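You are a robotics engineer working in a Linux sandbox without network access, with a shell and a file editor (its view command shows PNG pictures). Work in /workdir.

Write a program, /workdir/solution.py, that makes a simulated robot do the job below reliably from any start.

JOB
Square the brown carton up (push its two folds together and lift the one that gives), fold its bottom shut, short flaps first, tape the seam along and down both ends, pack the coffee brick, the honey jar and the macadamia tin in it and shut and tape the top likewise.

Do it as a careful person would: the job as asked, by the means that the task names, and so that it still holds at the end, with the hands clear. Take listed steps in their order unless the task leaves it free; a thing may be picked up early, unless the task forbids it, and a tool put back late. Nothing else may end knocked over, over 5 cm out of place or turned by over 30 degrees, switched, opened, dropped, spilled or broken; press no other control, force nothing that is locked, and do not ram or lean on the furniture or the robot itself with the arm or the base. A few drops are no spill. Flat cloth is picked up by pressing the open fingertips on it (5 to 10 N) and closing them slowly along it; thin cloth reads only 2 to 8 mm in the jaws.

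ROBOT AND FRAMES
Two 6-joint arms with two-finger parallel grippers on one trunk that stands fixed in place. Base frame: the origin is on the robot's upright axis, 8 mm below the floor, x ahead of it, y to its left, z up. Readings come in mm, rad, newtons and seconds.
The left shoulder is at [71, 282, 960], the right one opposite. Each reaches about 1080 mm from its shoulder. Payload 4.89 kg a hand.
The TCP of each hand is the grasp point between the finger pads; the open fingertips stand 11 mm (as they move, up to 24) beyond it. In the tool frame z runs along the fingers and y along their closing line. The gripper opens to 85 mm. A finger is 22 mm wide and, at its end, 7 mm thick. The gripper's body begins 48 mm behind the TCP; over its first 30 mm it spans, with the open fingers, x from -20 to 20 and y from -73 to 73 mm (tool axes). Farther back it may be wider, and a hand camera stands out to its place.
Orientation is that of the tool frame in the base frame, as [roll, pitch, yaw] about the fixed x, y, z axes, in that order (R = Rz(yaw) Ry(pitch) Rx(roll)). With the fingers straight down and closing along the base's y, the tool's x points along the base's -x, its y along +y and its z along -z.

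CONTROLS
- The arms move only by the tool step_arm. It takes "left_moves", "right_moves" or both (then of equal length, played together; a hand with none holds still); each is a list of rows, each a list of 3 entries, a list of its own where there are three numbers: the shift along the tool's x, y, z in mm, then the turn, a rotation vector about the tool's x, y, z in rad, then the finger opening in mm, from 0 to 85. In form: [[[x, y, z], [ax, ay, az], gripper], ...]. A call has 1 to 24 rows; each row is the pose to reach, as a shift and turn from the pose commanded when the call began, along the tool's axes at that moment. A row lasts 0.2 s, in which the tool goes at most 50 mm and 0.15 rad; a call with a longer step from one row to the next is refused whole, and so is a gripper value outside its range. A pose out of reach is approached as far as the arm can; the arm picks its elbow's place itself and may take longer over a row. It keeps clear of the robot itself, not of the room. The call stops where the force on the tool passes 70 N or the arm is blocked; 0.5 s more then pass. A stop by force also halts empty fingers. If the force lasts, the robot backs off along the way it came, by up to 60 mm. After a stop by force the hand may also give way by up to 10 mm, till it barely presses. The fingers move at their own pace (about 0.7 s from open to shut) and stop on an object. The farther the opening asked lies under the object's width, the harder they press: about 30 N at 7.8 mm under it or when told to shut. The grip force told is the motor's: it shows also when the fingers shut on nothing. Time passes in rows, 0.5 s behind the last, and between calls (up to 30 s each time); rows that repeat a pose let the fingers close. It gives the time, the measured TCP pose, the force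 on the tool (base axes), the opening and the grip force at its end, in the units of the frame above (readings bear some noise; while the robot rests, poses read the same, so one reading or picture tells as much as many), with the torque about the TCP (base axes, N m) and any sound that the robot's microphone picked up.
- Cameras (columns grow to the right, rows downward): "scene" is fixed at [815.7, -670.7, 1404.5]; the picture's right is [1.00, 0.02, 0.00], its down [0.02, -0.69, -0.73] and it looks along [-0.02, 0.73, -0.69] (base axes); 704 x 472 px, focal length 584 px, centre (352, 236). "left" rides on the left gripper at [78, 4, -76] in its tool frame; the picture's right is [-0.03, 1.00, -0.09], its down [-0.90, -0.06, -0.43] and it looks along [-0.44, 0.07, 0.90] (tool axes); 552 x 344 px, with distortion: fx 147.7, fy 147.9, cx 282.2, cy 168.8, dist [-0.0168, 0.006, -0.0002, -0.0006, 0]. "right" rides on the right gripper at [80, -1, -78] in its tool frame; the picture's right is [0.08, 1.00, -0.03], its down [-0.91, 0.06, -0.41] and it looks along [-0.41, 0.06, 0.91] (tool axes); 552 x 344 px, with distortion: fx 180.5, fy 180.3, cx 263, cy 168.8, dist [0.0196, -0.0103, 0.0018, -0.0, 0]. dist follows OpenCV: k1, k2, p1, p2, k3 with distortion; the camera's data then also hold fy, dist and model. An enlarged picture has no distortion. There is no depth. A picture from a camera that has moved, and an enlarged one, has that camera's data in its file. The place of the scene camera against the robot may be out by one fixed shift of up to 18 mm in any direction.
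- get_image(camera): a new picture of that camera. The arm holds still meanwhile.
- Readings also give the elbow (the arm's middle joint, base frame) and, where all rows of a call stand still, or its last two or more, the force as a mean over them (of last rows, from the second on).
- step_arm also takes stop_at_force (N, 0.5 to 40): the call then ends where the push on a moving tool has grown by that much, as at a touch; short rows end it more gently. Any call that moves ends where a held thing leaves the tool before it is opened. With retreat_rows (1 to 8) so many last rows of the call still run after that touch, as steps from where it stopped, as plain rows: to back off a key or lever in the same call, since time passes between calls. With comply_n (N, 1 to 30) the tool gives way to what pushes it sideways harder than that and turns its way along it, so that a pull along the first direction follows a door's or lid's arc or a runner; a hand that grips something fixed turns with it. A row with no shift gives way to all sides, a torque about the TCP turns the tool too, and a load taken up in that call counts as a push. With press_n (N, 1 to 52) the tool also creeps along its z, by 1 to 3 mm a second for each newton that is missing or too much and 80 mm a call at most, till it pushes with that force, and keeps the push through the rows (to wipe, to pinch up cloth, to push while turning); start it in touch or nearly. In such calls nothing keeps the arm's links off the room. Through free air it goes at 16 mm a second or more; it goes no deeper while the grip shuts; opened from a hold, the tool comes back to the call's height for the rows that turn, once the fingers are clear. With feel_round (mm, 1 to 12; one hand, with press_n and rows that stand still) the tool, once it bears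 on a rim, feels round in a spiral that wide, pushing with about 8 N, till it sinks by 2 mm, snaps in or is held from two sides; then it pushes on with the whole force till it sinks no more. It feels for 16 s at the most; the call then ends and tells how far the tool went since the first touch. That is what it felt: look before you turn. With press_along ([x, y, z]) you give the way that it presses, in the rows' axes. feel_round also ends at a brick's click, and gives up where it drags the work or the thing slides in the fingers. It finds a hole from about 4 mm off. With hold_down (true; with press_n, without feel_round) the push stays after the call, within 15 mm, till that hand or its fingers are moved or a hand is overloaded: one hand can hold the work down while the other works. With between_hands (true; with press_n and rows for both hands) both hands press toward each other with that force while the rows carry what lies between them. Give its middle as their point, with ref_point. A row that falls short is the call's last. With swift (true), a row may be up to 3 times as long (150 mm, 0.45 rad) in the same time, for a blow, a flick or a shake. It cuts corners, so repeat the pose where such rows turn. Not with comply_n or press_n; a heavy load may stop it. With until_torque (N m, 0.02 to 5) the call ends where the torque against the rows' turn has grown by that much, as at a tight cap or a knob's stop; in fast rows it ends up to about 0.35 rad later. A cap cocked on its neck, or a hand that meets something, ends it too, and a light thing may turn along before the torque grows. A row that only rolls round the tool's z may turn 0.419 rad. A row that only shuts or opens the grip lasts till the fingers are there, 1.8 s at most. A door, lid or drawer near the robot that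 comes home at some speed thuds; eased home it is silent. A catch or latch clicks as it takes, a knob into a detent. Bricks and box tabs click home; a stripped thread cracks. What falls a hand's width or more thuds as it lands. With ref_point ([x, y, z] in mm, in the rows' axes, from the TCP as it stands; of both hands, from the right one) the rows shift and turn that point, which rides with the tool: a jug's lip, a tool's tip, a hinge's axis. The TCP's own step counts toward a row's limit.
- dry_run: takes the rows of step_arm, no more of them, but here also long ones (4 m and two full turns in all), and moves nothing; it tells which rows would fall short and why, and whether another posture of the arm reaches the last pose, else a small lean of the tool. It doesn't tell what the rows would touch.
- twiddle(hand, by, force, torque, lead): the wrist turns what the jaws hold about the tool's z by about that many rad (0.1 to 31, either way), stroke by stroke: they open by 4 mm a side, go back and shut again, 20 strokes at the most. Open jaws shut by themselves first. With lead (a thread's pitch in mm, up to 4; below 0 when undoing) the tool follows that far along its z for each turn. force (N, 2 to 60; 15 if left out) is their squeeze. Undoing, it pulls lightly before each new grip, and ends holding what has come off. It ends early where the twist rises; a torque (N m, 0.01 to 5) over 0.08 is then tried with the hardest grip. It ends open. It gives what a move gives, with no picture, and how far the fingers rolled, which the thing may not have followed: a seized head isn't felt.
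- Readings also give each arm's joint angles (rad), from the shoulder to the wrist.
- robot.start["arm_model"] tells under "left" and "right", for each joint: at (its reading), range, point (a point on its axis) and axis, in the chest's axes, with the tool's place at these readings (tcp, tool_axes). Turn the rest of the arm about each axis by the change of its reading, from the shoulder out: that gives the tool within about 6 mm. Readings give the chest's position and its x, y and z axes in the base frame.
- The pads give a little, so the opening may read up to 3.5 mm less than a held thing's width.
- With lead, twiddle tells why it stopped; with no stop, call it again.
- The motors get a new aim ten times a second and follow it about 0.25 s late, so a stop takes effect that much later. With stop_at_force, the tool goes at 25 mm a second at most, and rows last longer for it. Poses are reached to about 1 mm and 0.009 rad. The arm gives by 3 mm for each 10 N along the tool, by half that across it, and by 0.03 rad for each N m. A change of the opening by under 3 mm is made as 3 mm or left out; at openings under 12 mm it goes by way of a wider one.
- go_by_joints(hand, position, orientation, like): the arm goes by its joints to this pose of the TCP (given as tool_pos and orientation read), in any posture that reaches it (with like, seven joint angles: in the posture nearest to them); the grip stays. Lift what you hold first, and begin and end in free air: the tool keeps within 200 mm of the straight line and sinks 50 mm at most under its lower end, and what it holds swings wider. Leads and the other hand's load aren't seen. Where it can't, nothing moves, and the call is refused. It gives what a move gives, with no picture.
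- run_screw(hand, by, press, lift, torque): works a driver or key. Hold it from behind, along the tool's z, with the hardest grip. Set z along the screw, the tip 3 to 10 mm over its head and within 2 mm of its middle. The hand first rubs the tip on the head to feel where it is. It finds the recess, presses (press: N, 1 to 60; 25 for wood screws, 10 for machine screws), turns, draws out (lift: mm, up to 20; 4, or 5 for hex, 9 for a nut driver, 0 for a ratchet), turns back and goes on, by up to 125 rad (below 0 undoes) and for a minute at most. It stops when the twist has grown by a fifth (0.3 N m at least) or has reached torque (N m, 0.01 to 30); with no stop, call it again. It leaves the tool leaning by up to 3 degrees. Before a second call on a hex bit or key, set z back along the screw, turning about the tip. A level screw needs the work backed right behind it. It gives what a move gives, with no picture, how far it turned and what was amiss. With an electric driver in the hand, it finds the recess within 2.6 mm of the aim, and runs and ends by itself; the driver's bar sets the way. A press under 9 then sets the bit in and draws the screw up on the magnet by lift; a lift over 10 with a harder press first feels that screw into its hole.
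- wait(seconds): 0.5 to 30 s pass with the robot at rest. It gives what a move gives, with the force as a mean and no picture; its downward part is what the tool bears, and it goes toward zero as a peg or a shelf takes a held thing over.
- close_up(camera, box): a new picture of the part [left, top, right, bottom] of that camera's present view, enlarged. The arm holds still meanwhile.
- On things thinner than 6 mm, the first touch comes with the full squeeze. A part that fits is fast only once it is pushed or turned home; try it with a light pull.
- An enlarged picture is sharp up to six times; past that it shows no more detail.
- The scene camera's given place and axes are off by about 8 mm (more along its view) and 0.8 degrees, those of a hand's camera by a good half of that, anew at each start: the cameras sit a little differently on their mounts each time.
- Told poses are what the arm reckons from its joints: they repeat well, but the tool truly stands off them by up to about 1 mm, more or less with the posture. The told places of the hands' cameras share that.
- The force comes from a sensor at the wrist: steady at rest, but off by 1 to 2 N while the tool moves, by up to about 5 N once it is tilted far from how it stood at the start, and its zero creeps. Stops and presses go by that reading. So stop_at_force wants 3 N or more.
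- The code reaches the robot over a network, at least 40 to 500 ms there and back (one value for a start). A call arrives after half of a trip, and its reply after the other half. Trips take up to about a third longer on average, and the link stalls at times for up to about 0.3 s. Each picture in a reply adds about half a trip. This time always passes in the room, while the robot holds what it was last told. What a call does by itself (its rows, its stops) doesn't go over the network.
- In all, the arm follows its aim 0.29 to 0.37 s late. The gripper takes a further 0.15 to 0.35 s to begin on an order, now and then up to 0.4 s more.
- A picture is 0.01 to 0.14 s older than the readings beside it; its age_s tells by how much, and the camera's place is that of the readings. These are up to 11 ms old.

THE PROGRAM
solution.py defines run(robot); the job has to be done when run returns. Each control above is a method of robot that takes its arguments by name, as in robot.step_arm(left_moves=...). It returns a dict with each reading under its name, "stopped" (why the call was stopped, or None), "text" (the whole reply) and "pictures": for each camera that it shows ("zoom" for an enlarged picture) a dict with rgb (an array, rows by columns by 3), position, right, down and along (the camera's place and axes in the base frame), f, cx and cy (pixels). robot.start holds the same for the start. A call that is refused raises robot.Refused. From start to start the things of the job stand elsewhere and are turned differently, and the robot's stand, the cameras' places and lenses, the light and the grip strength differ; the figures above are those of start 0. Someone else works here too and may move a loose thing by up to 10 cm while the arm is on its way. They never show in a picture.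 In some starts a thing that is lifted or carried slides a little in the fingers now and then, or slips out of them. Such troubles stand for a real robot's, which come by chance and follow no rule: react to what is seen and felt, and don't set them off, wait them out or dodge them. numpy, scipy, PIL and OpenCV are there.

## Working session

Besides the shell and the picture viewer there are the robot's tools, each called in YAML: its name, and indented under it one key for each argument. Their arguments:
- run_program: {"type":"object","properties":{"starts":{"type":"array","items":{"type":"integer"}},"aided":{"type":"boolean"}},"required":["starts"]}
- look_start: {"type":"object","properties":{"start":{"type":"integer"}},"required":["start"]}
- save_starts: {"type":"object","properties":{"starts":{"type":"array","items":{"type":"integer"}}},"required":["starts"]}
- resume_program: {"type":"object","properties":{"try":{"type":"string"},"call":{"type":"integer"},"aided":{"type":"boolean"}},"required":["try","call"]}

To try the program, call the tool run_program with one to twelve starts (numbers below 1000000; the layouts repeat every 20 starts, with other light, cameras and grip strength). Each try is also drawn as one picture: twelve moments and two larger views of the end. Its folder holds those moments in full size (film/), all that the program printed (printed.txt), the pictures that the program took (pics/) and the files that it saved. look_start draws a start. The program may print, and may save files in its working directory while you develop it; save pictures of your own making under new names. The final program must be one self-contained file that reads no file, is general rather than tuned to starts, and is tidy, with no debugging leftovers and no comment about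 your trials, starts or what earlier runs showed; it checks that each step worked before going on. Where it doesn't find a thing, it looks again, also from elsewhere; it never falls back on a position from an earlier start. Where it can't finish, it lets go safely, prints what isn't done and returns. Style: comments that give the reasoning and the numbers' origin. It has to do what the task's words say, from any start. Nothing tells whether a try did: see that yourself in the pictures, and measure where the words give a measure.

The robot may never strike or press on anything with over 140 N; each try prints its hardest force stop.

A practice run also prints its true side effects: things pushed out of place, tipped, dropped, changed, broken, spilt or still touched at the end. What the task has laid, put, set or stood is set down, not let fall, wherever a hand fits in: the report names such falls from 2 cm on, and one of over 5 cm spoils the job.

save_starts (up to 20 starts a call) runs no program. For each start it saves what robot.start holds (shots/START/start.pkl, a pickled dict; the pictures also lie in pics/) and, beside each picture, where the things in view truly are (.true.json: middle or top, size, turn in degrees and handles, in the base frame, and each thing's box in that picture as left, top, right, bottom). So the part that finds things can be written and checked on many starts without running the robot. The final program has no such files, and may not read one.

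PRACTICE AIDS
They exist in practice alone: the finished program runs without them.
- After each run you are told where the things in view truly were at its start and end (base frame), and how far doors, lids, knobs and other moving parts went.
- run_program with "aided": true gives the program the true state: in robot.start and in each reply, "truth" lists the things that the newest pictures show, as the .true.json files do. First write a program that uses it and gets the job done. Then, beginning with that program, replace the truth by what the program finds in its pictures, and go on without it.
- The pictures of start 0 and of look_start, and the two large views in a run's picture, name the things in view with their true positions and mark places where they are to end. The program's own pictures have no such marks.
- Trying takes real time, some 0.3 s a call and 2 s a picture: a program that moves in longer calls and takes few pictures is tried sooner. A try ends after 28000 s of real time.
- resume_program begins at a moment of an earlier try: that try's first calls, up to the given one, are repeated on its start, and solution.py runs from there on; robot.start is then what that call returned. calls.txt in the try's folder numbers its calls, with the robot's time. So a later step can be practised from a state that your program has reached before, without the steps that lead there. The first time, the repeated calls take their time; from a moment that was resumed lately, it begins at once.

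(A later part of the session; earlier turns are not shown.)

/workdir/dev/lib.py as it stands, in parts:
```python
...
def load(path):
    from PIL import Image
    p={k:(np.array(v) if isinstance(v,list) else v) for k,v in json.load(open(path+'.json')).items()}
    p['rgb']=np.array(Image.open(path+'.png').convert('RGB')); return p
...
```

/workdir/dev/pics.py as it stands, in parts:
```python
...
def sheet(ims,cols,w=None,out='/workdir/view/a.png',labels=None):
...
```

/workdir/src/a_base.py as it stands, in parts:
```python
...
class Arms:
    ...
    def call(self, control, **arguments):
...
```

View /workdir/runs/070_start109/film.png

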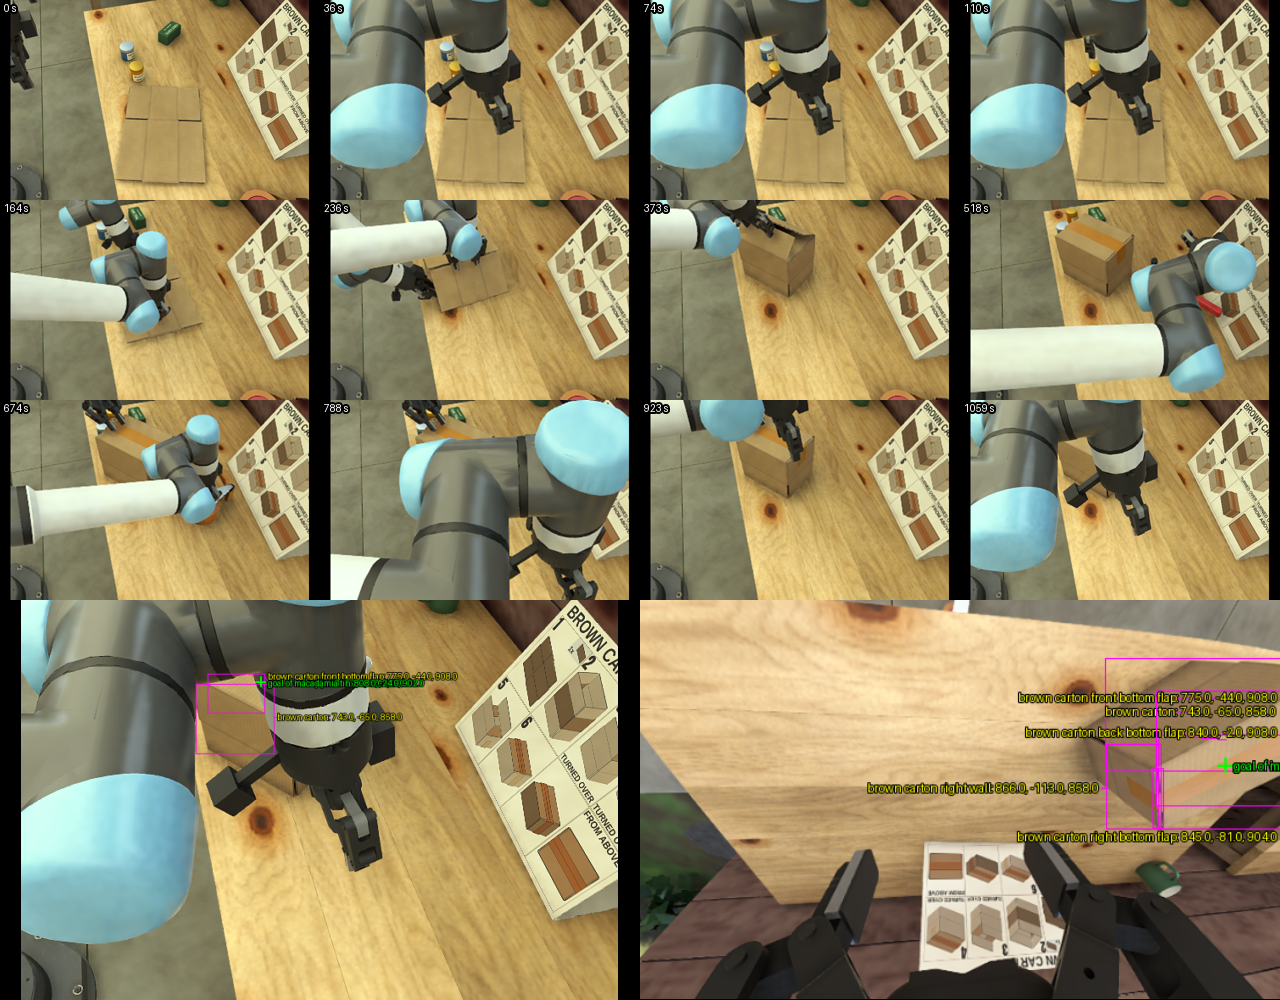

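```bash
cd /workdir && grep -n "def " src/d_job.py && sed -n '/def find_gun/,$p' src/d_job.py
```

```text
14:def beside_ends(hand, height, pitch, reach):
21:def on_flap(inward, crease, angle, radius):
30:    def __init__(self, robot):
42:    def spot(self, x, y, yaw=0):
46:    def bench(self):
52:    def stand(self):
57:    def box(self):
62:    def crease(self):
68:    def overview(self, y, x=750):
72:    def rest(self, *hands):
75:    def search(self, what, hand, look, *arguments):
86:    def find_flat(self, near):
93:    def find_good(self, name):
97:    def find_carton(self, near, *stances):
116:    def withdraw(self):
138:    def recover(self):
146:    def persist(self, step, *arguments):
160:    def calibrate(self):
173:    def survey(self):
191:    def in_the_way(self, good):
202:    def clear_table(self):
208:    def drag(self, start, goal, newtons, **spots):
231:    def fetch_carton(self):
244:    def obstacles(self, but):
251:    def gap(self, good):
257:    def room(self, pose, but=None):
264:    def best_grasp(self, good, style=None):
282:    def drag_good(self, good):
295:    def take(self, name, style=None):
322:    def fly(self, **goals):
333:    def park(self):
357:    def put_aside(self, name):
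369:    def square(self):
375:        def left_fold(shift=0, lean=0):
378:        def right_fold(angle, shift=0):
425:    def by_the_ends(self, *poses, pace=STEADY):
430:    def squeeze(self, place):
434:    def clasp(self, height, pitch):
446:    def let_go(self, place, height, pitch):
450:    def quarter_turn(self, before, after):
472:    def slide_to(self, goal):
487:    def stand_up(self):
490:    def turn_over(self):
496:    def pack(self):
504:    def lies_inside(self, name):
509:    def pack_good(self, name):
547:    def fold_flaps(self):
555:        def pusher(angle, gap=0):
561:        def holder(angle, gap=0):
566:        def pinch(angle, opening=0):
571:        def poke(angle, gap=0, x=-22, opening=85):
576:        def straddle(angle, gap=0):
620:    def gun_grasp(self, place):
630:    def find_gun(self):
639:    def is_home(self, place, tilt):
643:    def drag_gun(self, place, tilt):
648:    def right_gun(self, place, tilt):
690:    def take_gun(self):
720:    def find_roller(self):
728:    def return_gun(self):
740:    def gun_at(self, x, height, tilt, skew=0):
745:    def roll(self, way, newtons, *points):
771:    def beside_box(self, camera, lean):
775:    def lay_tape(self):
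808:    def cut_tape(self):
830:    def tape(self):
841:    def taped(self):
    def find_gun(self):
        """The gun's place and tilt.  Away from its home it has fallen, and gets a second look from above."""
        self.rest('right')
        place, tilt = self.search('tape gun', 'right', self.eyes.gun)
        if self.is_home(place, tilt):
            return place, tilt
        self.arms.travel(right=within_reach('right', self.overview(min(place.o[1], -200), place.o[0] - 80)))
        return self.search('tape gun', 'right', self.eyes.gun, place)

    def is_home(self, place, tilt):
        """Whether the gun lies well within the 50 mm and 30 degrees that a thing may be off."""
        return not tilt and norm(place.o - self.gun_home.o) < 35 and abs(wrap(place.yaw - self.gun_home.yaw)) < 25

    def drag_gun(self, place, tilt):
        """Slide the gun by its roll towards the free table before the right shoulder."""
        goal = Place(place.o + 110 * unit(self.spot(760, -430).o - place.o), place.yaw)
        self.drag(place, goal, 14, right=(30, 0, max(GUN_HEIGHT, resting(ROLL, tilt)[:, 2].max())))

    def right_gun(self, place, tilt):
        """Lay a gun that has fallen badly on its plate again, or drag it to where that can be done.

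        Lifted by its tail, it swivels in the pads and hangs; then it can be laid down to either side.
        """
        arms = self.arms
        tail = vec(*resting(GUN_TAIL, tilt)[:2], 27)  # the shut fingertips just clear the table
        for lean, camera in product((0, 15, -15, 30, -30), (180, 0)):
            grasp = place(Pose(tail, attitude(camera, lean), 60))
            if reachable('right', grasp, grasp.back(90)) and self.room(grasp) > 8:
                break
        else:
            return self.drag_gun(place, tilt)
        arms.travel(right=within_reach('right', grasp.back(90).up(150)))
        arms.move(right=[grasp.back(70)])
        arms.ease(right=[grasp])
        arms.grasp('right', GUN_HANDLE, GUN_HANDLE)
        if tilt % 180:  # on edge, it only has to be tipped
            held, edge = arms.aim['right'].up(25), place((0, np.sign(tilt) * GUN_HEIGHT / 2, 0))
            tipped = [held.turned(rot(place.R[:, 0], -part * tilt), edge) for part in (0, 0.2, 0.4, 0.55)]
            arms.move(right=[within_reach('right', pose) for pose in tipped], pace=SLOW)
            shot()
            arms.release('right', 50)
            away = arms.aim['right'].back(40)
            return arms.move(right=[within_reach('right', pose) for pose in (away, away.up(130))], pace=SLOW)
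        # The tail rises on an arc round the roller, which is 283 mm from the pads.
        lifting = [place(Pose(vec(tail[0] + x, tail[1], z), attitude(camera), 0))
                   for x, z in ((15, 120), (70, 230), (150, 315))]
        arms.move(right=[within_reach('right', pose) for pose in lifting], pace=STEADY)
        note('hangs')
        camera = (camera + tilt) % 360
        # The pads hold it up to 40 degrees off plumb, so the hand leans back first to swivel it past that.
        arms.travel(right=self.spot(820, -430, 90)(Pose(325 * Z, attitude(camera, 48 * cos(camera)), 0)))
        bed = self.spot(830, -420, 20)
        laying = [bed(Pose(vec(GUN_TAIL[0] + x, GUN_TAIL[1], z), attitude(camera, x / 8 * -cos(camera)), 0))
                  for x, z in ((255, 315), (250, 298), (170, 272), (100, 232), (40, 165), (10, 95), (2, 50), (0, 12))]
        arms.travel(right=laying[0])
        arms.move(right=laying[1:-1], pace=SLOW)
        arms.feel('right', laying[-1], 6)
        arms.release('right', 60)
        arms.move(right=[arms.aim['right'].up(100)])

    def take_gun(self):
        """Pick the gun up by its handle, after a close look has shown it where the hand is heading."""
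        arms = self.arms
        place, tilt = self.find_gun()
        for _ in range(5):
            grasp = self.gun_grasp(place)
            if tilt or not grasp or abs(wrap(place.yaw)) > 75 or self.room(grasp) < 20:
                self.right_gun(place, tilt)
                place, tilt = self.find_gun()
        for _ in range(4):
            grasp = self.gun_grasp(place)
            if tilt or not grasp:
                raise Trouble('the tape gun lies badly')
            arms.travel(right=within_reach('right', grasp.back(100).up(130)))
            arms.travel(right=within_reach('right', grasp.back(110).up(45)))
            seen = self.eyes.gun('right', place)
            if not seen:
                raise Trouble('the tape gun is not where it was')
            before, (place, tilt) = place, seen
            if norm(place.o - before.o) < 12 and abs(wrap(place.yaw - before.yaw)) < 3:
                break
            note('MOVED gun', before, place)
        grasp = grasp.moved(place(GUN_GRIP) - grasp.p)
        arms.move(right=[grasp.back(60)], pace=STEADY)
        arms.ease(right=[grasp])
        arms.grasp('right', GUN_HANDLE, GUN_HANDLE)
        held = arms.aim['right']
        arms.move(right=[held.up(50), held.back(100).up(170)], pace=STEADY)
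        self.find_roller()

    def find_roller(self):
        """See how the gun sits in the fingers now."""
        slip = self.eyes.gun_slip()
        if slip is None or np.abs(slip).max() > 4.5: note('slip', slip)
        if slip is None or norm(slip[:3]) > 20 or abs(slip[3]) > 8:
            raise Trouble('the tape gun has shifted in the fingers')
        self.roller = (slip[:3] + rot(Y, slip[3]) @ (GUN_ROLLER - GUN_GRIP)) @ GUN_HOLD

    def return_gun(self):
        """Lay the gun back where it lay at first."""
        arms = self.arms
        grasp = self.gun_grasp(self.gun_home).grip(0)
        arms.travel(right=grasp.back(100).up(170))
        arms.move(right=[grasp.up(80)])
        arms.move(right=[grasp.up(25)], pace=SLOW)
        arms.feel('right', grasp.up(-20), 8)  # more than it takes to raise a drooping head
        arms.release('right', 55)
        arms.move(right=[arms.aim['right'].back(70), arms.aim['right'].back(100).up(130)], pace=STEADY)
        self.rest('right')

    def gun_at(self, x, height, tilt, skew=0):
        """The right hand with the roller there on the seam, to roll leftwards, the handle `tilt` ahead of upright."""
        R = rot(Z, skew) @ rot(Y, -tilt) @ np.column_stack([-Z, X, -Y]) @ GUN_HOLD
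        return self.box(Pose(vec(x, 0, height) - R @ self.roller, R, 0))

    def roll(self, way, newtons, *points):
        """Press the roller on at the first (x, height, tilt) and roll it through the others.

        Tape that sticks is heard to rip off the roll; where it is not, the roller presses harder.
        """
        arms = self.arms
        way = self.box.R @ way
        arms.move(right=[self.gun_at(*points[0]).moved(-14 * way)], pace=STEADY)
        self.find_roller()
        poses = [self.gun_at(*point) for point in points]
        arms.move(right=[poses[0].moved(-8 * way)] * 3, pace=SLOW)
        zero, depth, silent = {'right': arms.force('right')}, -2, 0
        for pose in poses:
            arms.heard.clear()
            arms.move(right=[pose.moved(depth * way)] * 3, pace=6)
            for harder in (0, 1.5, 2.5):
                arms.press(['right'], way, newtons + harder, zero, 25, stiffness=2)
                if 'rip' in arms.heard:
                    break
            else:
                silent += 1
            depth = (arms.aim['right'].p - pose.p) @ way
            if harder and pose is not poses[0] or harder and way[2] > -0.5: note('roll', len(poses), depth, harder, silent)
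        if silent > 1:  # one point may lie on tape that sticks already
            raise Trouble('the tape does not stick')

    def beside_box(self, camera, lean):
        """The left hand high and to the left, out of the gun's way."""
        return self.box(Pose(vec(-330, 230, self.crease + 220), attitude(camera, lean), 60))

    def lay_tape(self):
        """Roll one strip up the right end, along the seam and down the left end.

        It sticks from 4 N on, and over 6 N across the handle would twist the gun in the fingers.  So the
        gun tilts to push along itself, and is lifted round the edges.  The left hand keeps the carton still.
        """
        arms, box, crease, gun_at = self.arms, self.box, self.crease, self.gun_at
        top, end = crease + BOARD / 2 + ROLLER_RADIUS, HALF_LENGTH + BOARD / 2 + ROLLER_RADIUS
        if not self.pinned:  # a first go was broken off, but its tape holds the flaps by now
            self.slide_to(box)
            hold = box(tips_at((-72, 0, crease + BOARD / 2), attitude(180, 45), 36, 1))
            self.fly(left=hold.up(30))
            arms.move(left=[hold.up(-13)], pace=SLOW)
            self.pinned = True
        self.take_gun()
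        arms.travel(right=gun_at(200, 150, -35))
        arms.move(right=[gun_at(end + 25, crease - 45, -48)])
        self.roll(-X, 5.6, *[(end, crease - down, -48) for down in (45, 26, 6)])
        arms.move(right=[gun_at(end + 8, crease, -45), gun_at(end, top + 10, -15)], pace=STEADY)
        self.roll(-Z, 8, *[(x, top, 0) for x in (103, 70, 35, 0)])
        hold = arms.aim['left'].grip(arms.aim['left'].g + 10)
        self.pinned = False  # half a strip holds the flaps
        arms.move(left=[hold.up(30), hold.up(60).back(60), self.beside_box(-135, 12)])
        self.roll(-Z, 7, (0, top, 0), (-35, top, 5), (-70, top, 12), (-95, top, 20))
        edge = [gun_at(-104, top + 8, 25), gun_at(-end, top + 6, 50, 10), gun_at(-end - 14, crease, 68, 14)]
        arms.move(right=edge, pace=STEADY)
        hold = box(tips_at((-25, -25, crease + BOARD / 2), attitude(-115, 12), 60, 1))
        arms.move(left=[hold.up(200).moved(box.R @ vec(-60, 60, 0)), hold.up(150), hold.up(40)])
        arms.move(left=[hold.up(-10)], pace=SLOW)
        self.roll(X, 6.5, *[(-end + 3, crease - down, 68, 14) for down in (6, 26, 44)])
        arms.move(right=[gun_at(-end - 3, crease - 46, 68, 14)], pace=SLOW)
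        arms.move(left=[hold.grip(70).up(130)], pace=STEADY)

    def cut_tape(self):
        """Tilt the handle back until the blade meets the end wall and the tape is heard to snap."""
        arms, box, crease, gun_at = self.arms, self.box, self.crease, self.gun_at
        top, end = crease + BOARD / 2 + ROLLER_RADIUS, HALF_LENGTH + BOARD / 2 + ROLLER_RADIUS
        hold = box(tips_at((-65, 55, crease + BOARD / 2), attitude(138, 63), 30, 1))
        arms.travel(left=hold.up(70).back(30))
        arms.move(left=[hold.up(8)], pace=STEADY)
        arms.press(['left'], -Z, 18, {'left': arms.force('left')}, 25)
        arms.heard.clear()
        arms.move(right=[gun_at(-end - 4, crease - 48, tilt, 14) for tilt in steps(68, 32, 6)], pace=STEADY)
        for gap in range(1, -15, -3):
            if 'snap' not in arms.heard:
                arms.move(right=[gun_at(-end - gap, crease - 48, 32, 14)] * 2, pace=SLOW)
        arms.move(right=[gun_at(-end - 20, crease - 45, 32, 14)], pace=SLOW)
        hold = hold.grip(40)
        arms.move(left=[hold.up(30), hold.up(60).back(70), self.beside_box(170, 20)], pace=STEADY)
        arms.move(right=[gun_at(-end - 20, top + 40, 20), gun_at(140, top + 40, -20), gun_at(200, 150, -35)])
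        if 'snap' not in arms.heard:
            raise Trouble('the tape is not cut')
        self.cut = True
        self.return_gun()

    def tape(self):
        if not self.cut:
            self.lay_tape()
            self.cut_tape()
        if not self.is_home(*self.find_gun()):
            self.take_gun()
            self.return_gun()
        if not self.taped():
            self.cut = False
            raise Trouble('the tape does not cover the seam and both ends')

    def taped(self):
        """Whether tape shows along the seam and at least 30 mm down both ends."""
        arms, top, end = self.arms, self.stance.top, HALF_LENGTH + BOARD / 2
        self.rest('left')
        self.find_carton(self.box, self.stance)
        along = self.eyes.taped('right', self.carton, vec(-96, 0, top), vec(96, 0, top))
        views = {hand: Pose(vec(230 * side, 0, top + 140), attitude(90 - 90 * side, 10), 85)
                 for hand, side in SIDE.items()}
        arms.travel(**{hand: within_reach(hand, self.carton(pose)) for hand, pose in views.items()})
        down = [self.eyes.taped(hand, self.carton, vec(end * side, 0, top - 10), vec(end * side, 0, top - 38))
                for hand, side in SIDE.items()]
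        self.rest(*HANDS)
        return along and all(down)
```

```bash
cd /workdir && cat dev/pics.py; python3 - <<'E'
import sys,json; sys.path.insert(0,'/workdir/dev')
from pics import *
F=sorted(glob.glob('/workdir/runs/070_start109/pics/*.json'),key=lambda f:int(f.split('/')[-1].split('_')[0]))
print(len(F))
calls=[l.split() for l in open('runs/070_start109/calls.txt')]
pc=[c for c in calls if c[3]!='step_arm']
print(len(pc))
for f in F[:]:
    j=json.load(open(f)); 
    n=f.split('/')[-1]
    print(n,np.round(j['position']),np.round(j['along'],1),end=' | ') if int(n.split('_')[0])>=40 and int(n.split('_')[0])<100 else 0
print([c[0] for c in pc])
E
```

```text
import pickle,glob,numpy as np,cv2
def pics(pat='*',by=None,stage=None):
    for f in sorted(glob.glob(f'/workdir/runs/{pat}/pic*.pkl')):
        if int(f.split('/')[-2][:3])<56: continue
        d=pickle.load(open(f,'rb')); d['f']=f; d['id']=f.split('/')[-2].replace('_start','s')+':'+f[-8:-4].lstrip('0')
        if (by is None or by in d['by']) and (stage is None or d['stage'].startswith(stage)): yield d
def sheet(ims,cols,w=None,out='/workdir/view/a.png',labels=None):
    if w: ims=[cv2.resize(i,(w,i.shape[0]*w//i.shape[1]),interpolation=cv2.INTER_AREA) for i in ims]
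    ims=[np.dstack([i]*3) if i.ndim==2 else i for i in ims]
    h=max(i.shape[0] for i in ims); w=max(i.shape[1] for i in ims); W=np.zeros((h*-(-len(ims)//cols),w*cols,3),np.uint8)
    for k,i in enumerate(ims):
        y,x=k//cols*h,k%cols*w; W[y:y+i.shape[0],x:x+i.shape[1]]=i
        if labels: cv2.putText(W,labels[k],(x+2,y+11),0,0.4,(255,255,0))
    cv2.imwrite(out,W[...,::-1]); print(W.shape)
348
346
040_zoom.json [ 658.  190. 1144.] [ 0.5 -0.  -0.9] | 041_zoom.json [ 659.  190. 1144.] [ 0.5 -0.  -0.9] | 042_zoom.json [ 659.  190. 1144.] [ 0.5 -0.  -0.9] | 043_zoom.json [ 659.  190. 1144.] [ 0.5 -0.  -0.9] | 044_zoom.json [ 659.  190. 1144.] [ 0.5 -0.  -0.9] | 045_zoom.json [ 658.  190. 1144.] [ 0.5 -0.  -0.9] | 046_zoom.json [ 658.  190. 1144.] [ 0.5 -0.  -0.9] | 047_zoom.json [ 659.  190. 1144.] [ 0.5 -0.  -0.9] | 048_zoom.json [ 658.  190. 1144.] [ 0.5 -0.  -0.9] | 052_zoom.json [964. 103. 964.] [ 0.2  0.2 -1. ] | 053_zoom.json [964. 104. 964.] [ 0.2  0.2 -1. ] | 069_zoom.json [ 659.  192. 1144.] [ 0.5 -0.  -0.9] | 071_zoom.json [ 659.  192. 1144.] [ 0.5 -0.  -0.9] | 072_zoom.json [ 659.  192. 1144.] [ 0.5 -0.  -0.9] | 073_zoom.json [ 659.  192. 1144.] [ 0.5 -0.  -0.9] | 075_zoom.json [723. 100. 960.] [ 0.4 -0.1 -0.9] | 076_zoom.json [723. 100. 960.] [ 0.4 -0.1 -0.9] | 091_zoom.json [ 659.  189. 1145.] [ 0.5 -0.  -0.9] | 092_zoom.json [ 659.  189. 1145.] [ 0.5 -0.  -0.9] | 093_zoom.json [ 659.  189. 1144.] [ 0.5 -0.  -0.9] | 094_zoom.json [ 659.  189. 1144.] [ 0.5 -0.  -0.9] | 097_zoom.json [728.  -4. 968.] [ 0.3 -0.2 -0.9] | 098_zoom.json [729.  -4. 967.] [ 0.3 -0.2 -0.9] | ['2', '3', '5', '6', '8', '9', '11', '12', '14', '15', '17', '18', '19', '20', '21', '25', '26', '27', '28', '29', '31', '32', '33', '34', '35', '36', '37', '38', '39', '40', '41', '42', '44',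 '45', '57', '58', '59', '60', '62', '63', '74', '75', '76', '77', '79', '80', '92', '93', '94', '95', '96', '112', '113', '114', '115', '116', '140', '147', '149', '151', '153', '155', '157', '172', '174', '176', '178', '180', '182', '192', '194', '196', '220', '221', '224', '225', '230', '234', '244', '254', '268', '298', '300', '302', '311', '313', '315', '319', '320', '321', '322', '323', '325', '326', '339', '340', '342', '343', '357', '358', '359', '360', '361', '362', '363', '365', '366', '367', '368', '369', '370', '371', '384', '385', '386', '387', '388', '389', '390', '392', '393', '394', '395', '396', '397', '398', '413', '414', '415', '416', '417', '418', '419', '420', '421', '422', '423', '425', '426', '427', '428', '429', '430', '431', '432', '433', '434', '435', '437', '438', '439', '440', '441', '442', '443', '444', '445', '446', '447', '449', '450', '451', '452', '453', '454', '455', '456', '457', '458', '459', '461', '462', '463', '464', '465', '466', '467', '468', '469', '470', '471', '477', '478', '479', '480', '481', '482', '483', '484', '485', '486', '487', '489', '490', '491', '492', '493', '494', '495', '496', '497', '498', '499', '501', '502', '503', '504', '505', '506', '507', '508', '509', '510', '511', '513', '514', '515', '516', '517', '518', '519', '520', '521', '522', '523', '525', '526', '527', '528', '529', '530', '531', '532', '533', '534', '535', '541', '542', '543', '544', '545', '546', '547', '548', '549', '550', '551', '553', '554', '555', '556', '557', '558', '559', '560', '561', '562', '563', '565', '566', '567', '568', '569', '570', '571', '572', '573', '574', '575', '577', '578', '579', '580', '581', '582', '583', '584', '585', '586', '587', '589', '590', '591', '592', '593', '594', '595', '596', '597', '598', '599', '605', '606',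 '607', '608', '609', '610', '611', '612', '613', '614', '615', '617', '618', '619', '620', '621', '622', '623', '624', '625', '626', '627', '629', '630', '631', '632', '633', '634', '635', '636', '637', '638', '639', '641', '642', '643', '644', '645', '646', '647', '648', '649', '650', '651', '653', '654', '655', '656', '657', '658', '659', '660', '661', '662', '663']
```

```bash
cd /workdir && cat > dev/pp.py <<'E'
import sys,json; sys.path.insert(0,'/workdir/dev')
from pics import *
r=glob.glob('/workdir/runs/'+sys.argv[1]+'*')[0]; ims=[];lab=[]
for n in sys.argv[4:]:
    f=glob.glob(r+'/pics/%03d_*.json'%int(n))[0]; j=json.load(open(f)); ims.append(cv2.imread(f[:-4]+'png')[...,::-1]); lab.append('%s %s'%(n,np.round(j['position']).astype(int).tolist()))
sheet(ims,int(sys.argv[2]),int(sys.argv[3]),labels=lab)
E
python3 dev/pp.py 070_start109 4 300 220 230 298 319 320 323 325 326 339 340 342 343 357 363 365 371 384 390 392 398 413 425 437 449; sed -n 286,300p runs/070_start109/calls.txt | tr '\n' ' ';  sed -n 326,414p runs/070_start109/calls.txt | grep -v close_up | cut -d' ' -f1,2 | tr '\n' ';'
```

```text
286 508.4 s step_arm 287 509.8 s step_arm 288 514.0 s step_arm 289 518.0 s step_arm 290 520.0 s step_arm 291 521.2 s step_arm 292 524.4 s step_arm 293 526.6 s step_arm 294 527.8 s step_arm 295 530.8 s step_arm 296 532.8 s step_arm 297 537.2 s step_arm 298 537.4 s close_up 299 539.5 s step_arm 300 539.7 s close_up 327 586.7;328 589.7;329 590.7;330 591.7;331 592.7;332 593.7;333 594.7;334 595.8;335 596.8;336 601.6;337 603.4;338 606.6;341 610.1;344 614.4;345 616.1;346 619.9;347 621.9;348 625.9;349 628.7;350 632.9;351 637.2;352 639.2;353 640.5;354 646.1;355 648.0;356 650.0;364 658.7;372 667.7;373 670.7;374 671.7;375 672.7;376 673.7;377 674.7;378 675.7;379 676.7;380 677.8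;381 682.6;382 683.8;383 685.8;391 694.9;399 702.9;400 704.5;401 708.2;402 710.2;403 714.0;404 717.2;405 722.6;406 728.4;407 734.9;408 736.6;409 739.2;410 741.1;411 742.5;412 748.1;Traceback (most recent call last):
  File "/workdir/dev/pp.py", line 5, in <module>
    f=glob.glob(r+'/pics/%03d_*.json'%int(n))[0]; j=json.load(open(f)); ims.append(cv2.imread(f[:-4]+'png')[...,::-1]); lab.append('%s %s'%(n,np.round(j['position']).astype(int).tolist()))
      ~~~~~~~~~~~~~~~~~~~~~~~~~~~~~~~~~~~~~~~^^^
IndexError: list index out of range
```

View /workdir/view/a.png

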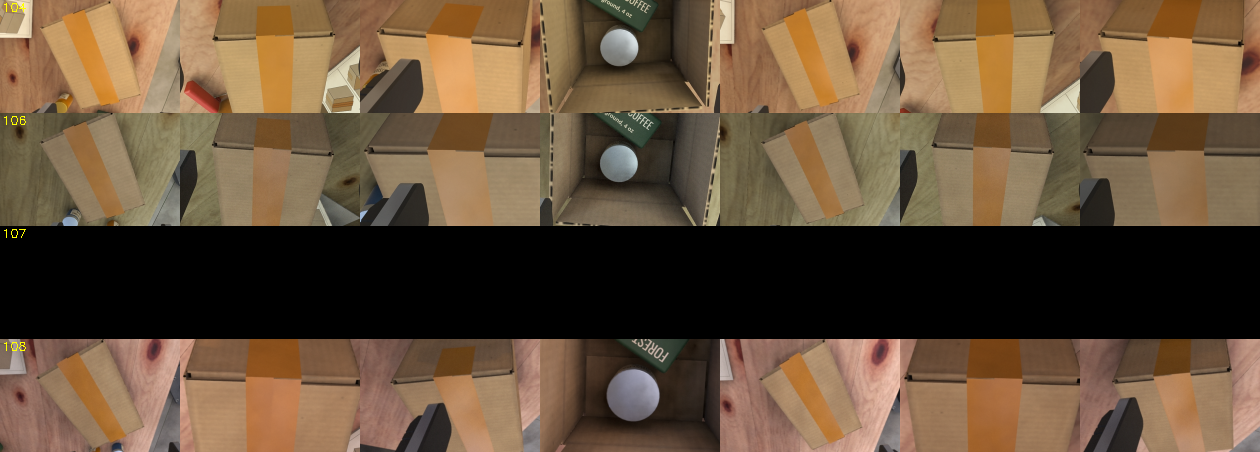

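```bash
cd /workdir && cat > dev/pp.py <<'E'
# pp.py RUN cols width call...   pictures of those calls
import sys,json; sys.path.insert(0,'/workdir/dev')
from pics import *
r=glob.glob('/workdir/runs/'+sys.argv[1]+'*')[0]; ims=[];lab=[]
F=[f for f in sorted(glob.glob(r+'/pics/*.json'),key=lambda f:int(f.split('/')[-1].split('_')[0])) if '/000_' not in f]
C=[l.split()[0] for l in open(r+'/calls.txt') if l.split()[3] in('close_up','get_image')]
print(len(F),len(C)); M=dict(zip(C[::-1],F[::-1]))
for n in sys.argv[4:]:
    f=M[n]; j=json.load(open(f)); ims.append(cv2.imread(f[:-4]+'png')[...,::-1]); lab.append('%s %s'%(n,np.round(j['position']).astype(int).tolist()))
sheet(ims,int(sys.argv[2]),int(sys.argv[3]),labels=lab)
E
python3 dev/pp.py 070_start109 5 260 220 230 298 319 320 323 325 326 339 340 342 343 357 363 365 371 384 390 392 398 413 425 437 449 461; ls runs/070_start109/pics | head -8
```

```text
345 345
(815, 1300, 3)
000_left.json
000_left.png
000_right.json
000_right.png
000_scene.json
000_scene.png
002_zoom.json
002_zoom.png
```

View /workdir/view/a.png

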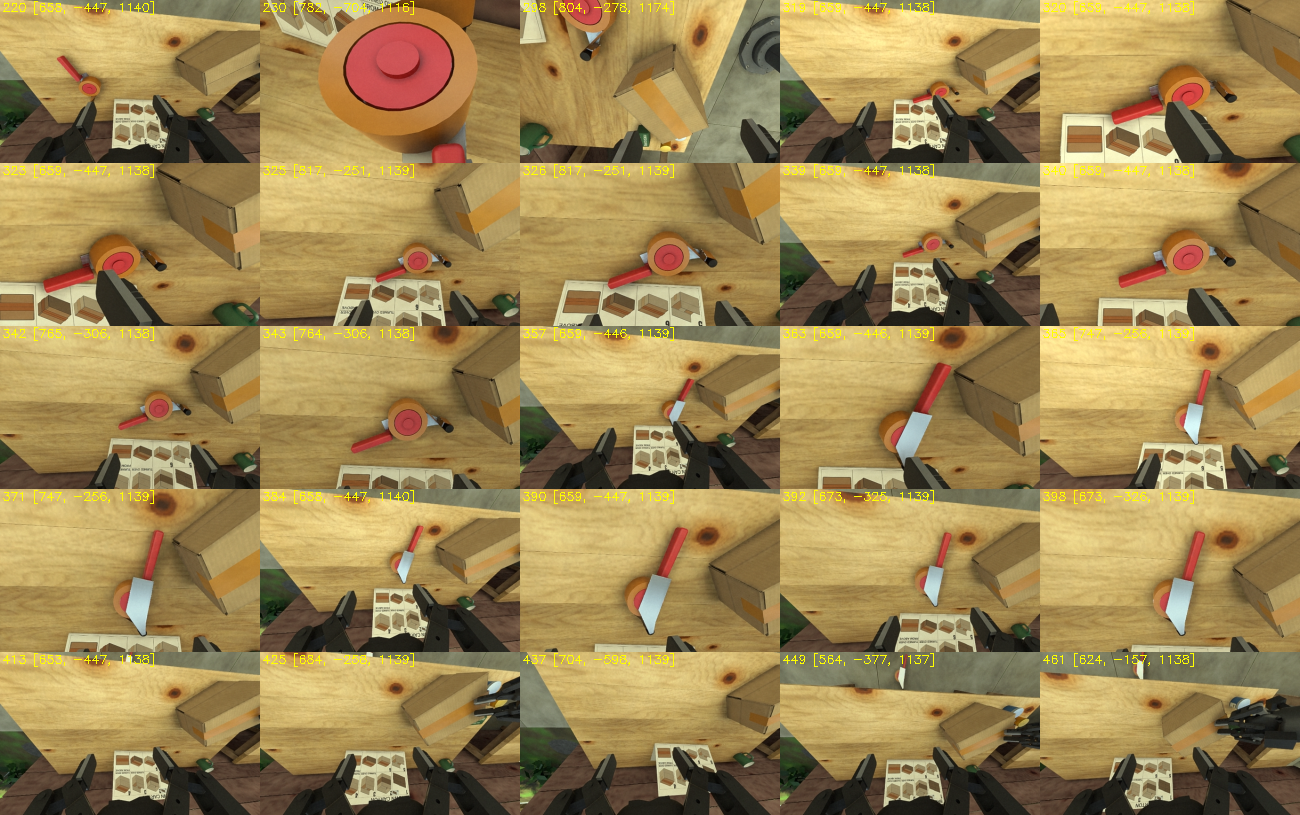

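```bash
cd /workdir && cat dev/vv.py dev/mk.py; cat src/z_dev.py; ls state | tail; ls src; ls runs/067_start107
```

```text
import sys,time; sys.path.insert(0,'/workdir/dev')
from pics import *
exec(''.join(open(f'/workdir/src/{p}.py').read() for p in('a_base','b_things','c_view','c_vision')))
np.set_printoptions(precision=1,suppress=True,linewidth=200)
V=lambda d:View(d['pic'],d['corr'])
_z=open('/workdir/src/z_dev.py').read(); DEV_FITS=[]
exec(_z[_z.index('def true_box'):_z.index('def _shadow')]+_z[_z.index('def _pack'):_z.index('def run(')])
def draw(v,shape,pl,size=190):
    step=shape.radius*2.9/size; g=grid(pl.o+shape.height*Z,step*size/2,step); im=np.clip(np.nan_to_num(np.exp(v.colours(g))-8),0,255).astype(np.uint8)
    f=lambda q:((v.onto(pl.o[2]+shape.height,pl(q))-g[0,0])[:,:2]/step).astype(np.float32); o=im.copy()
    for l in [cv2.convexHull(f(q))[:,0] for q in shape.solids]+[f(q) for q in shape.rims]: cv2.polylines(o,[np.rint(l*16).astype(np.int32)],True,(0,255,255),1,cv2.LINE_AA,4)
    return cv2.addWeighted(im,.65,o,.35,0)
q=lambda c,f='.1f':'/'.join(format(v,f) for v in(np.min(c),np.median(c),np.max(c))) if len(c) else '-'
unpack=_unpack
import json
def saved(run,n=None):
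    F=sorted(glob.glob(f'/workdir/runs/{run}/pics/*zoom.json'),key=lambda f:int(f.split('/')[-1].split('_')[0])); out={}
    for f in F:
        k=int(f.split('/')[-1].split('_')[0])
        if n is None or k in n: j=json.load(open(f)); out[k]={**{a:np.array(b) for a,b in j.items()},'rgb':cv2.imread(f[:-4]+'png')[...,::-1]}
    return out
def recal(run,hand):
    P=list(saved(run,range(25)).values())[:10][hand=='right'::2]; return calibrate(P,vec(840,-260*SIDE[hand],740))
"""mk.py [from=RUN:stage] [last=stage] [eyes=truth|vision] [shots=0]"""
import sys,glob,re
a=dict(x.split('=') for x in sys.argv[1:]); D={'last':a.get('last'),'shots':int(a.get('shots',1))}
if 'from' in a:
    r,st=a['from'].split(':'); run=glob.glob(f'/workdir/runs/{r}' if '_' in r else f'/workdir/runs/{int(r):03d}_*')[0]
    D.update(first=st,state=f'{run}/state_{st}.pkl'); print('resume',run.split('/')[-1],re.search(f'== {st} at call (\\d+)',open(run+'/log.txt').read()).group(1))
D.update({k:v for k,v in a.items() if k not in('from','last','shots')})
parts=['a_base','b_things','c_view','c_vision','d_job','z_dev']+([a['extra']] if 'extra' in a else [])
s=''.join(open(f'/workdir/src/{p}.py').read() for p in parts)+f'DEV = {D!r}\n'
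compile(s,'s','exec'); open('/workdir/solution.py','w').write(s)


# ---- development tail
import sys, pickle, os, traceback, time
np.set_printoptions(precision=1, suppress=True, linewidth=200)
_J = {}
DEV_FITS = []
_call = Arms.call
def _counted(self, control, **k):
    r = _call(self, control, **k); _J['n'] += 1
    for t in r.get('truth') or []:
        n = t['name'].replace('brown carton ', ''); _J['T'][n] = _J['L'][n] = t
    if control in ('get_image', 'close_up'):
        E = _J['job'].eyes
        pickle.dump(dict(pic=list(r['pictures'].values())[0], cam=k['camera'], truth=r.get('truth'), T=dict(_J['T']), L=dict(_J['L']), pose={h: tuple(self.pose(h)) for h in HANDS}, stage=_J['stage'],
                         corr=E.correction.get(k['camera']), table=E.table, args=_J.get('args'), look=_J.get('look'),
                         by=[f.name for f in traceback.extract_stack()[-9:-1]]), open(f"pic{_J['n']:04d}.pkl", 'wb'))
    ex = [l for l in r['text'].split('\n') if l.startswith('heard') and set(re.findall(r'\w+', l)) - {'heard', 'rip'}]
    if 'out of reach' in r['text']: print([l for l in r['text'].split('\n') if 'reach' in l])
    if ex or (r['stopped'] and 'stop_at_force' not in k): print(f"  [{_J['n']}]", (r['stopped'] or '')[:100], ex or '')
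    return r
Arms.call = _counted
def true_box(T, guess):
    if 'left wall' in T and 'right wall' in T:
        a, b = vec(*T['left wall']['centre']), vec(*T['right wall']['centre']); return (a + b) / 2, heading(b - a)
    for name, half, turn in (('back wall', 77, 0), ('right wall', 107, 90), ('left wall', 107, 90)):
        if name in T:
            t = T[name]; c = vec(*t['centre']); d = unit(c - t['pivot']); a = unit(vec(*t['axis'])); n = np.cross(a, d)
            return c + half * n * np.sign((guess - c) @ n), heading(d) + turn if abs(a[2]) > 0.5 else heading(a) + 90
def dev_table():
    return min([_J['T'][n]['foot_top_z'][0] for n in GOODS if n in _J['T']], default=0)
def true_place(kind, a, L, table, got=None):
    P = lambda t: t and Place(vec(*t['centre'][:2], table), t['yaw'])
    if kind == 'flat' and 'left wall' in L and 'back wall' in L:
        p, q = vec(*L['left wall']['centre']), vec(*L['back wall']['centre']); return Place(vec(*p[:2], table), heading(q - p)).shifted(105)
    if kind == 'good': return P(L.get(a[0]))
    if kind == 'gun': return P(L.get('red tape gun'))
    if kind == 'carton':
        b = true_box(L, (got or a[1]).o + a[0][0].middle * Z)
        return b and Place(vec(*b[0][:2], table), a[1].yaw + wrap(b[1] - a[1].yaw, 180))
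def _shadow(kind):
    real = getattr(Eyes, kind)
    def look(self, hand, *a):
        DEV_FITS.clear(); _J.update(L=_J['L'] if kind == 'carton' else {}, args=_pack(a), look=_J['n']); t0 = time.process_time()
        r = real(self, hand, *a); L = _J['L']
        if kind == 'carton': pickle.dump(dict(pics=[v.picture for v in hand], corr=self.correction['right'], args=_pack(a), L=L, table=self.table), open(f"box{_J['n']:04d}.pkl", 'wb')); _J['L'] = {}
        got = r and {'flat': lambda: r, 'good': lambda: r.place, 'gun': lambda: r[0], 'carton': lambda: r[1]}[kind]()
        t = true_place(kind, a, L, self.table, got); what = {'good': lambda: a[0].split()[1], 'carton': lambda: 'box%d' % a[0][0].top}.get(kind, lambda: kind)()
        e = None
        if got and t: e = [*t.local(got.o)[:2], 0 if what in ('jar', 'tin') else wrap(got.yaw - t.yaw, 180)]
        sc = [[round(float(s), 2) for s, _ in f] for f in DEV_FITS]
        tilt = L.get(a[0] if kind == 'good' else 'red tape gun', {}).get('tilt', 0) if kind in ('good', 'gun') else 0
        odd = r and (kind == 'good' and r.round != GOODS[a[0]].round or kind == 'gun' and r[1] or kind == 'carton' and r[0] != a[0][0])
        _J['seen'].append(dict(n=_J['n'], what=what, by=traceback.extract_stack()[-2].name, e=e, sc=sc, found=bool(r), true=bool(t), odd=bool(odd), tilt=tilt, cpu=time.process_time() - t0))
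        pickle.dump(_J['seen'], open('seen.pkl', 'wb'))
        if not r or odd or len(sc) > 3 or (e and (norm(e[:2]) > 6 or abs(e[2]) > 3)):
            print(f"  see[{_J['n']}]", what, 'ODD' * bool(odd), _fmt(got), 'true', _fmt(t), tilt or '', *(sc[-1] if r else [np.max(s) for s in sc]))
        return r
    setattr(Eyes, kind, look)
for _k in ('flat', 'good', 'gun', 'carton'): _shadow(_k)
def _fmt(x):
    if isinstance(x, Place): return f"({x.o[0]:.0f},{x.o[1]:.0f},{x.yaw:.0f})"
    if isinstance(x, Pose): return f"P{x.p.round()}"
    if isinstance(x, (float, np.floating)): return f"{x:.1f}"
    if isinstance(x, dict): return ' '.join(_fmt(v) for v in x.values())
    if isinstance(x, (list, tuple, type({}.values()))): return ' '.join(map(_fmt, x))
    return str(x)
def note(*a):
    T = _J['T']; j = _J['job']; o = {k: t['now'] for k, t in T.items() if 'now' in t}; s = ''
    live = {t['name'].replace('brown carton ', '') for t in j.arms.readings.get('truth') or []}
    if 'brown carton' in live or 'back wall' in live:
        c = T.get('brown carton'); w = [o[k] for k in ('left wall', 'right wall') if k in live] + [180 - o[k] for k in ('back wall',) if k in live]
        s = f"th{w[0] if w else 0:.0f} " + ' '.join(e[0] + ':' + ','.join(f"{o[n]:.0f}" if (n := f'{q} {e} flap') in live else '?' for q in ('left', 'right', 'front', 'back')) for e in ('bottom', 'top'))
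    F = ' '.join(h[0].upper() + ','.join(f"{v:.0f}" for v in j.arms.force(h) @ j.box.R) for h in HANDS if norm(j.arms.force(h)) > 5)
    print(_J['n'], _fmt(a), '|', s, F)
def shot(cam='scene'):
    if DEV.get('shots', 1): _J['job'].arms.call('get_image', camera=cam)
def _pack(x):
    if isinstance(x, View): return ('#View', [x.picture])
    if isinstance(x, tuple) and hasattr(x, '_fields'): return ('#' + type(x).__name__, [_pack(v) for v in x])
    if isinstance(x, tuple): return tuple(_pack(v) for v in x)
    if isinstance(x, dict): return {_pack(k): _pack(v) for k, v in x.items()}
    if isinstance(x, list): return [_pack(v) for v in x]
    return x
def _unpack(x):
    if isinstance(x, tuple) and len(x) == 2 and isinstance(x[0], str) and x[0][0] == '#':
        return globals()[x[0][1:]](*[_unpack(v) for v in x[1]])
    if isinstance(x, tuple): return tuple(_unpack(v) for v in x)
    if isinstance(x, dict): return {_unpack(k): _unpack(v) for k, v in x.items()}
    if isinstance(x, list): return [_unpack(v) for v in x]
    return x
def run(robot):
    sys.stdout = open('log.txt', 'w', buffering=1)
    if DEV.get('state'): robot.start['pictures'] = {h: v[0].picture for h, v in _unpack(pickle.load(open(DEV['state'], 'rb')))['eyes']['wide'].items()}
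    _J.update(n=0, T={}, L={}, stage='', seen=[]); job = _J['job'] = Job(robot); raw = {n.rstrip('!'): n for n in ('survey!', 'clear_table', 'square!', 'stand_up', 'fold_flaps!', 'tape!', 'turn_over', 'pack', 'fold_flaps2!', 'tape2!')}; names = list(raw)
    first = DEV.get('first') or names[0]
    if DEV.get('state'):
        S = _unpack(pickle.load(open(DEV['state'], 'rb'))); _J['n'] = S['n']; _J['T'] = S['T']
        job.__dict__.update(S['job']); job.eyes.__dict__.update(S['eyes']); job.arms.aim.update({'left': S['aim']['left']} if DEV.get('fresh') else S['aim'])
        if not DEV.get('fresh'): job.arms.sent = S['sent']
    todo = DEV['steps'].split(',') if DEV.get('steps') else names[names.index(first):names.index(DEV.get('last') or names[-1]) + 1]
    for name in todo + [None]:
        nxt = name or ((names + ['end'])[names.index(_J['stage']) + 1] if _J['stage'] in names else 'end')
        pickle.dump(_pack(dict(n=_J['n'], T=_J['T'], job={k: v for k, v in job.__dict__.items() if k not in ('arms', 'eyes')}, eyes={k: v for k, v in job.eyes.__dict__.items() if k != 'arms'},
                               aim=job.arms.aim, sent=job.arms.sent)), open(f'state_{nxt}.pkl', 'wb'))
        print(f"== {nxt} at call {_J['n']} t={job.arms.readings['time_s']}")
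        if not name: break
        _J['stage'] = name
        try:
            step = getattr(job, name.rstrip('2'))
            job.persist(step) if raw.get(name, '').endswith('!') else step()
        except Exception as e:
            print('FAIL', repr(e)[:300], [f'{f.name}:{f.lineno}' for f in traceback.extract_tb(e.__traceback__)][1:]); job.arms.call('get_image', camera='scene'); note('fail'); break
corr.pkl
a_base.py
b_things.py
c_truth.py
c_view.py
c_vision.py
d_job.py
x_test.py
z_dev.py
z_final.py
calls.txt
film
film.png
log.txt
pics
printed.txt
solution.py
state_tape.pkl
```

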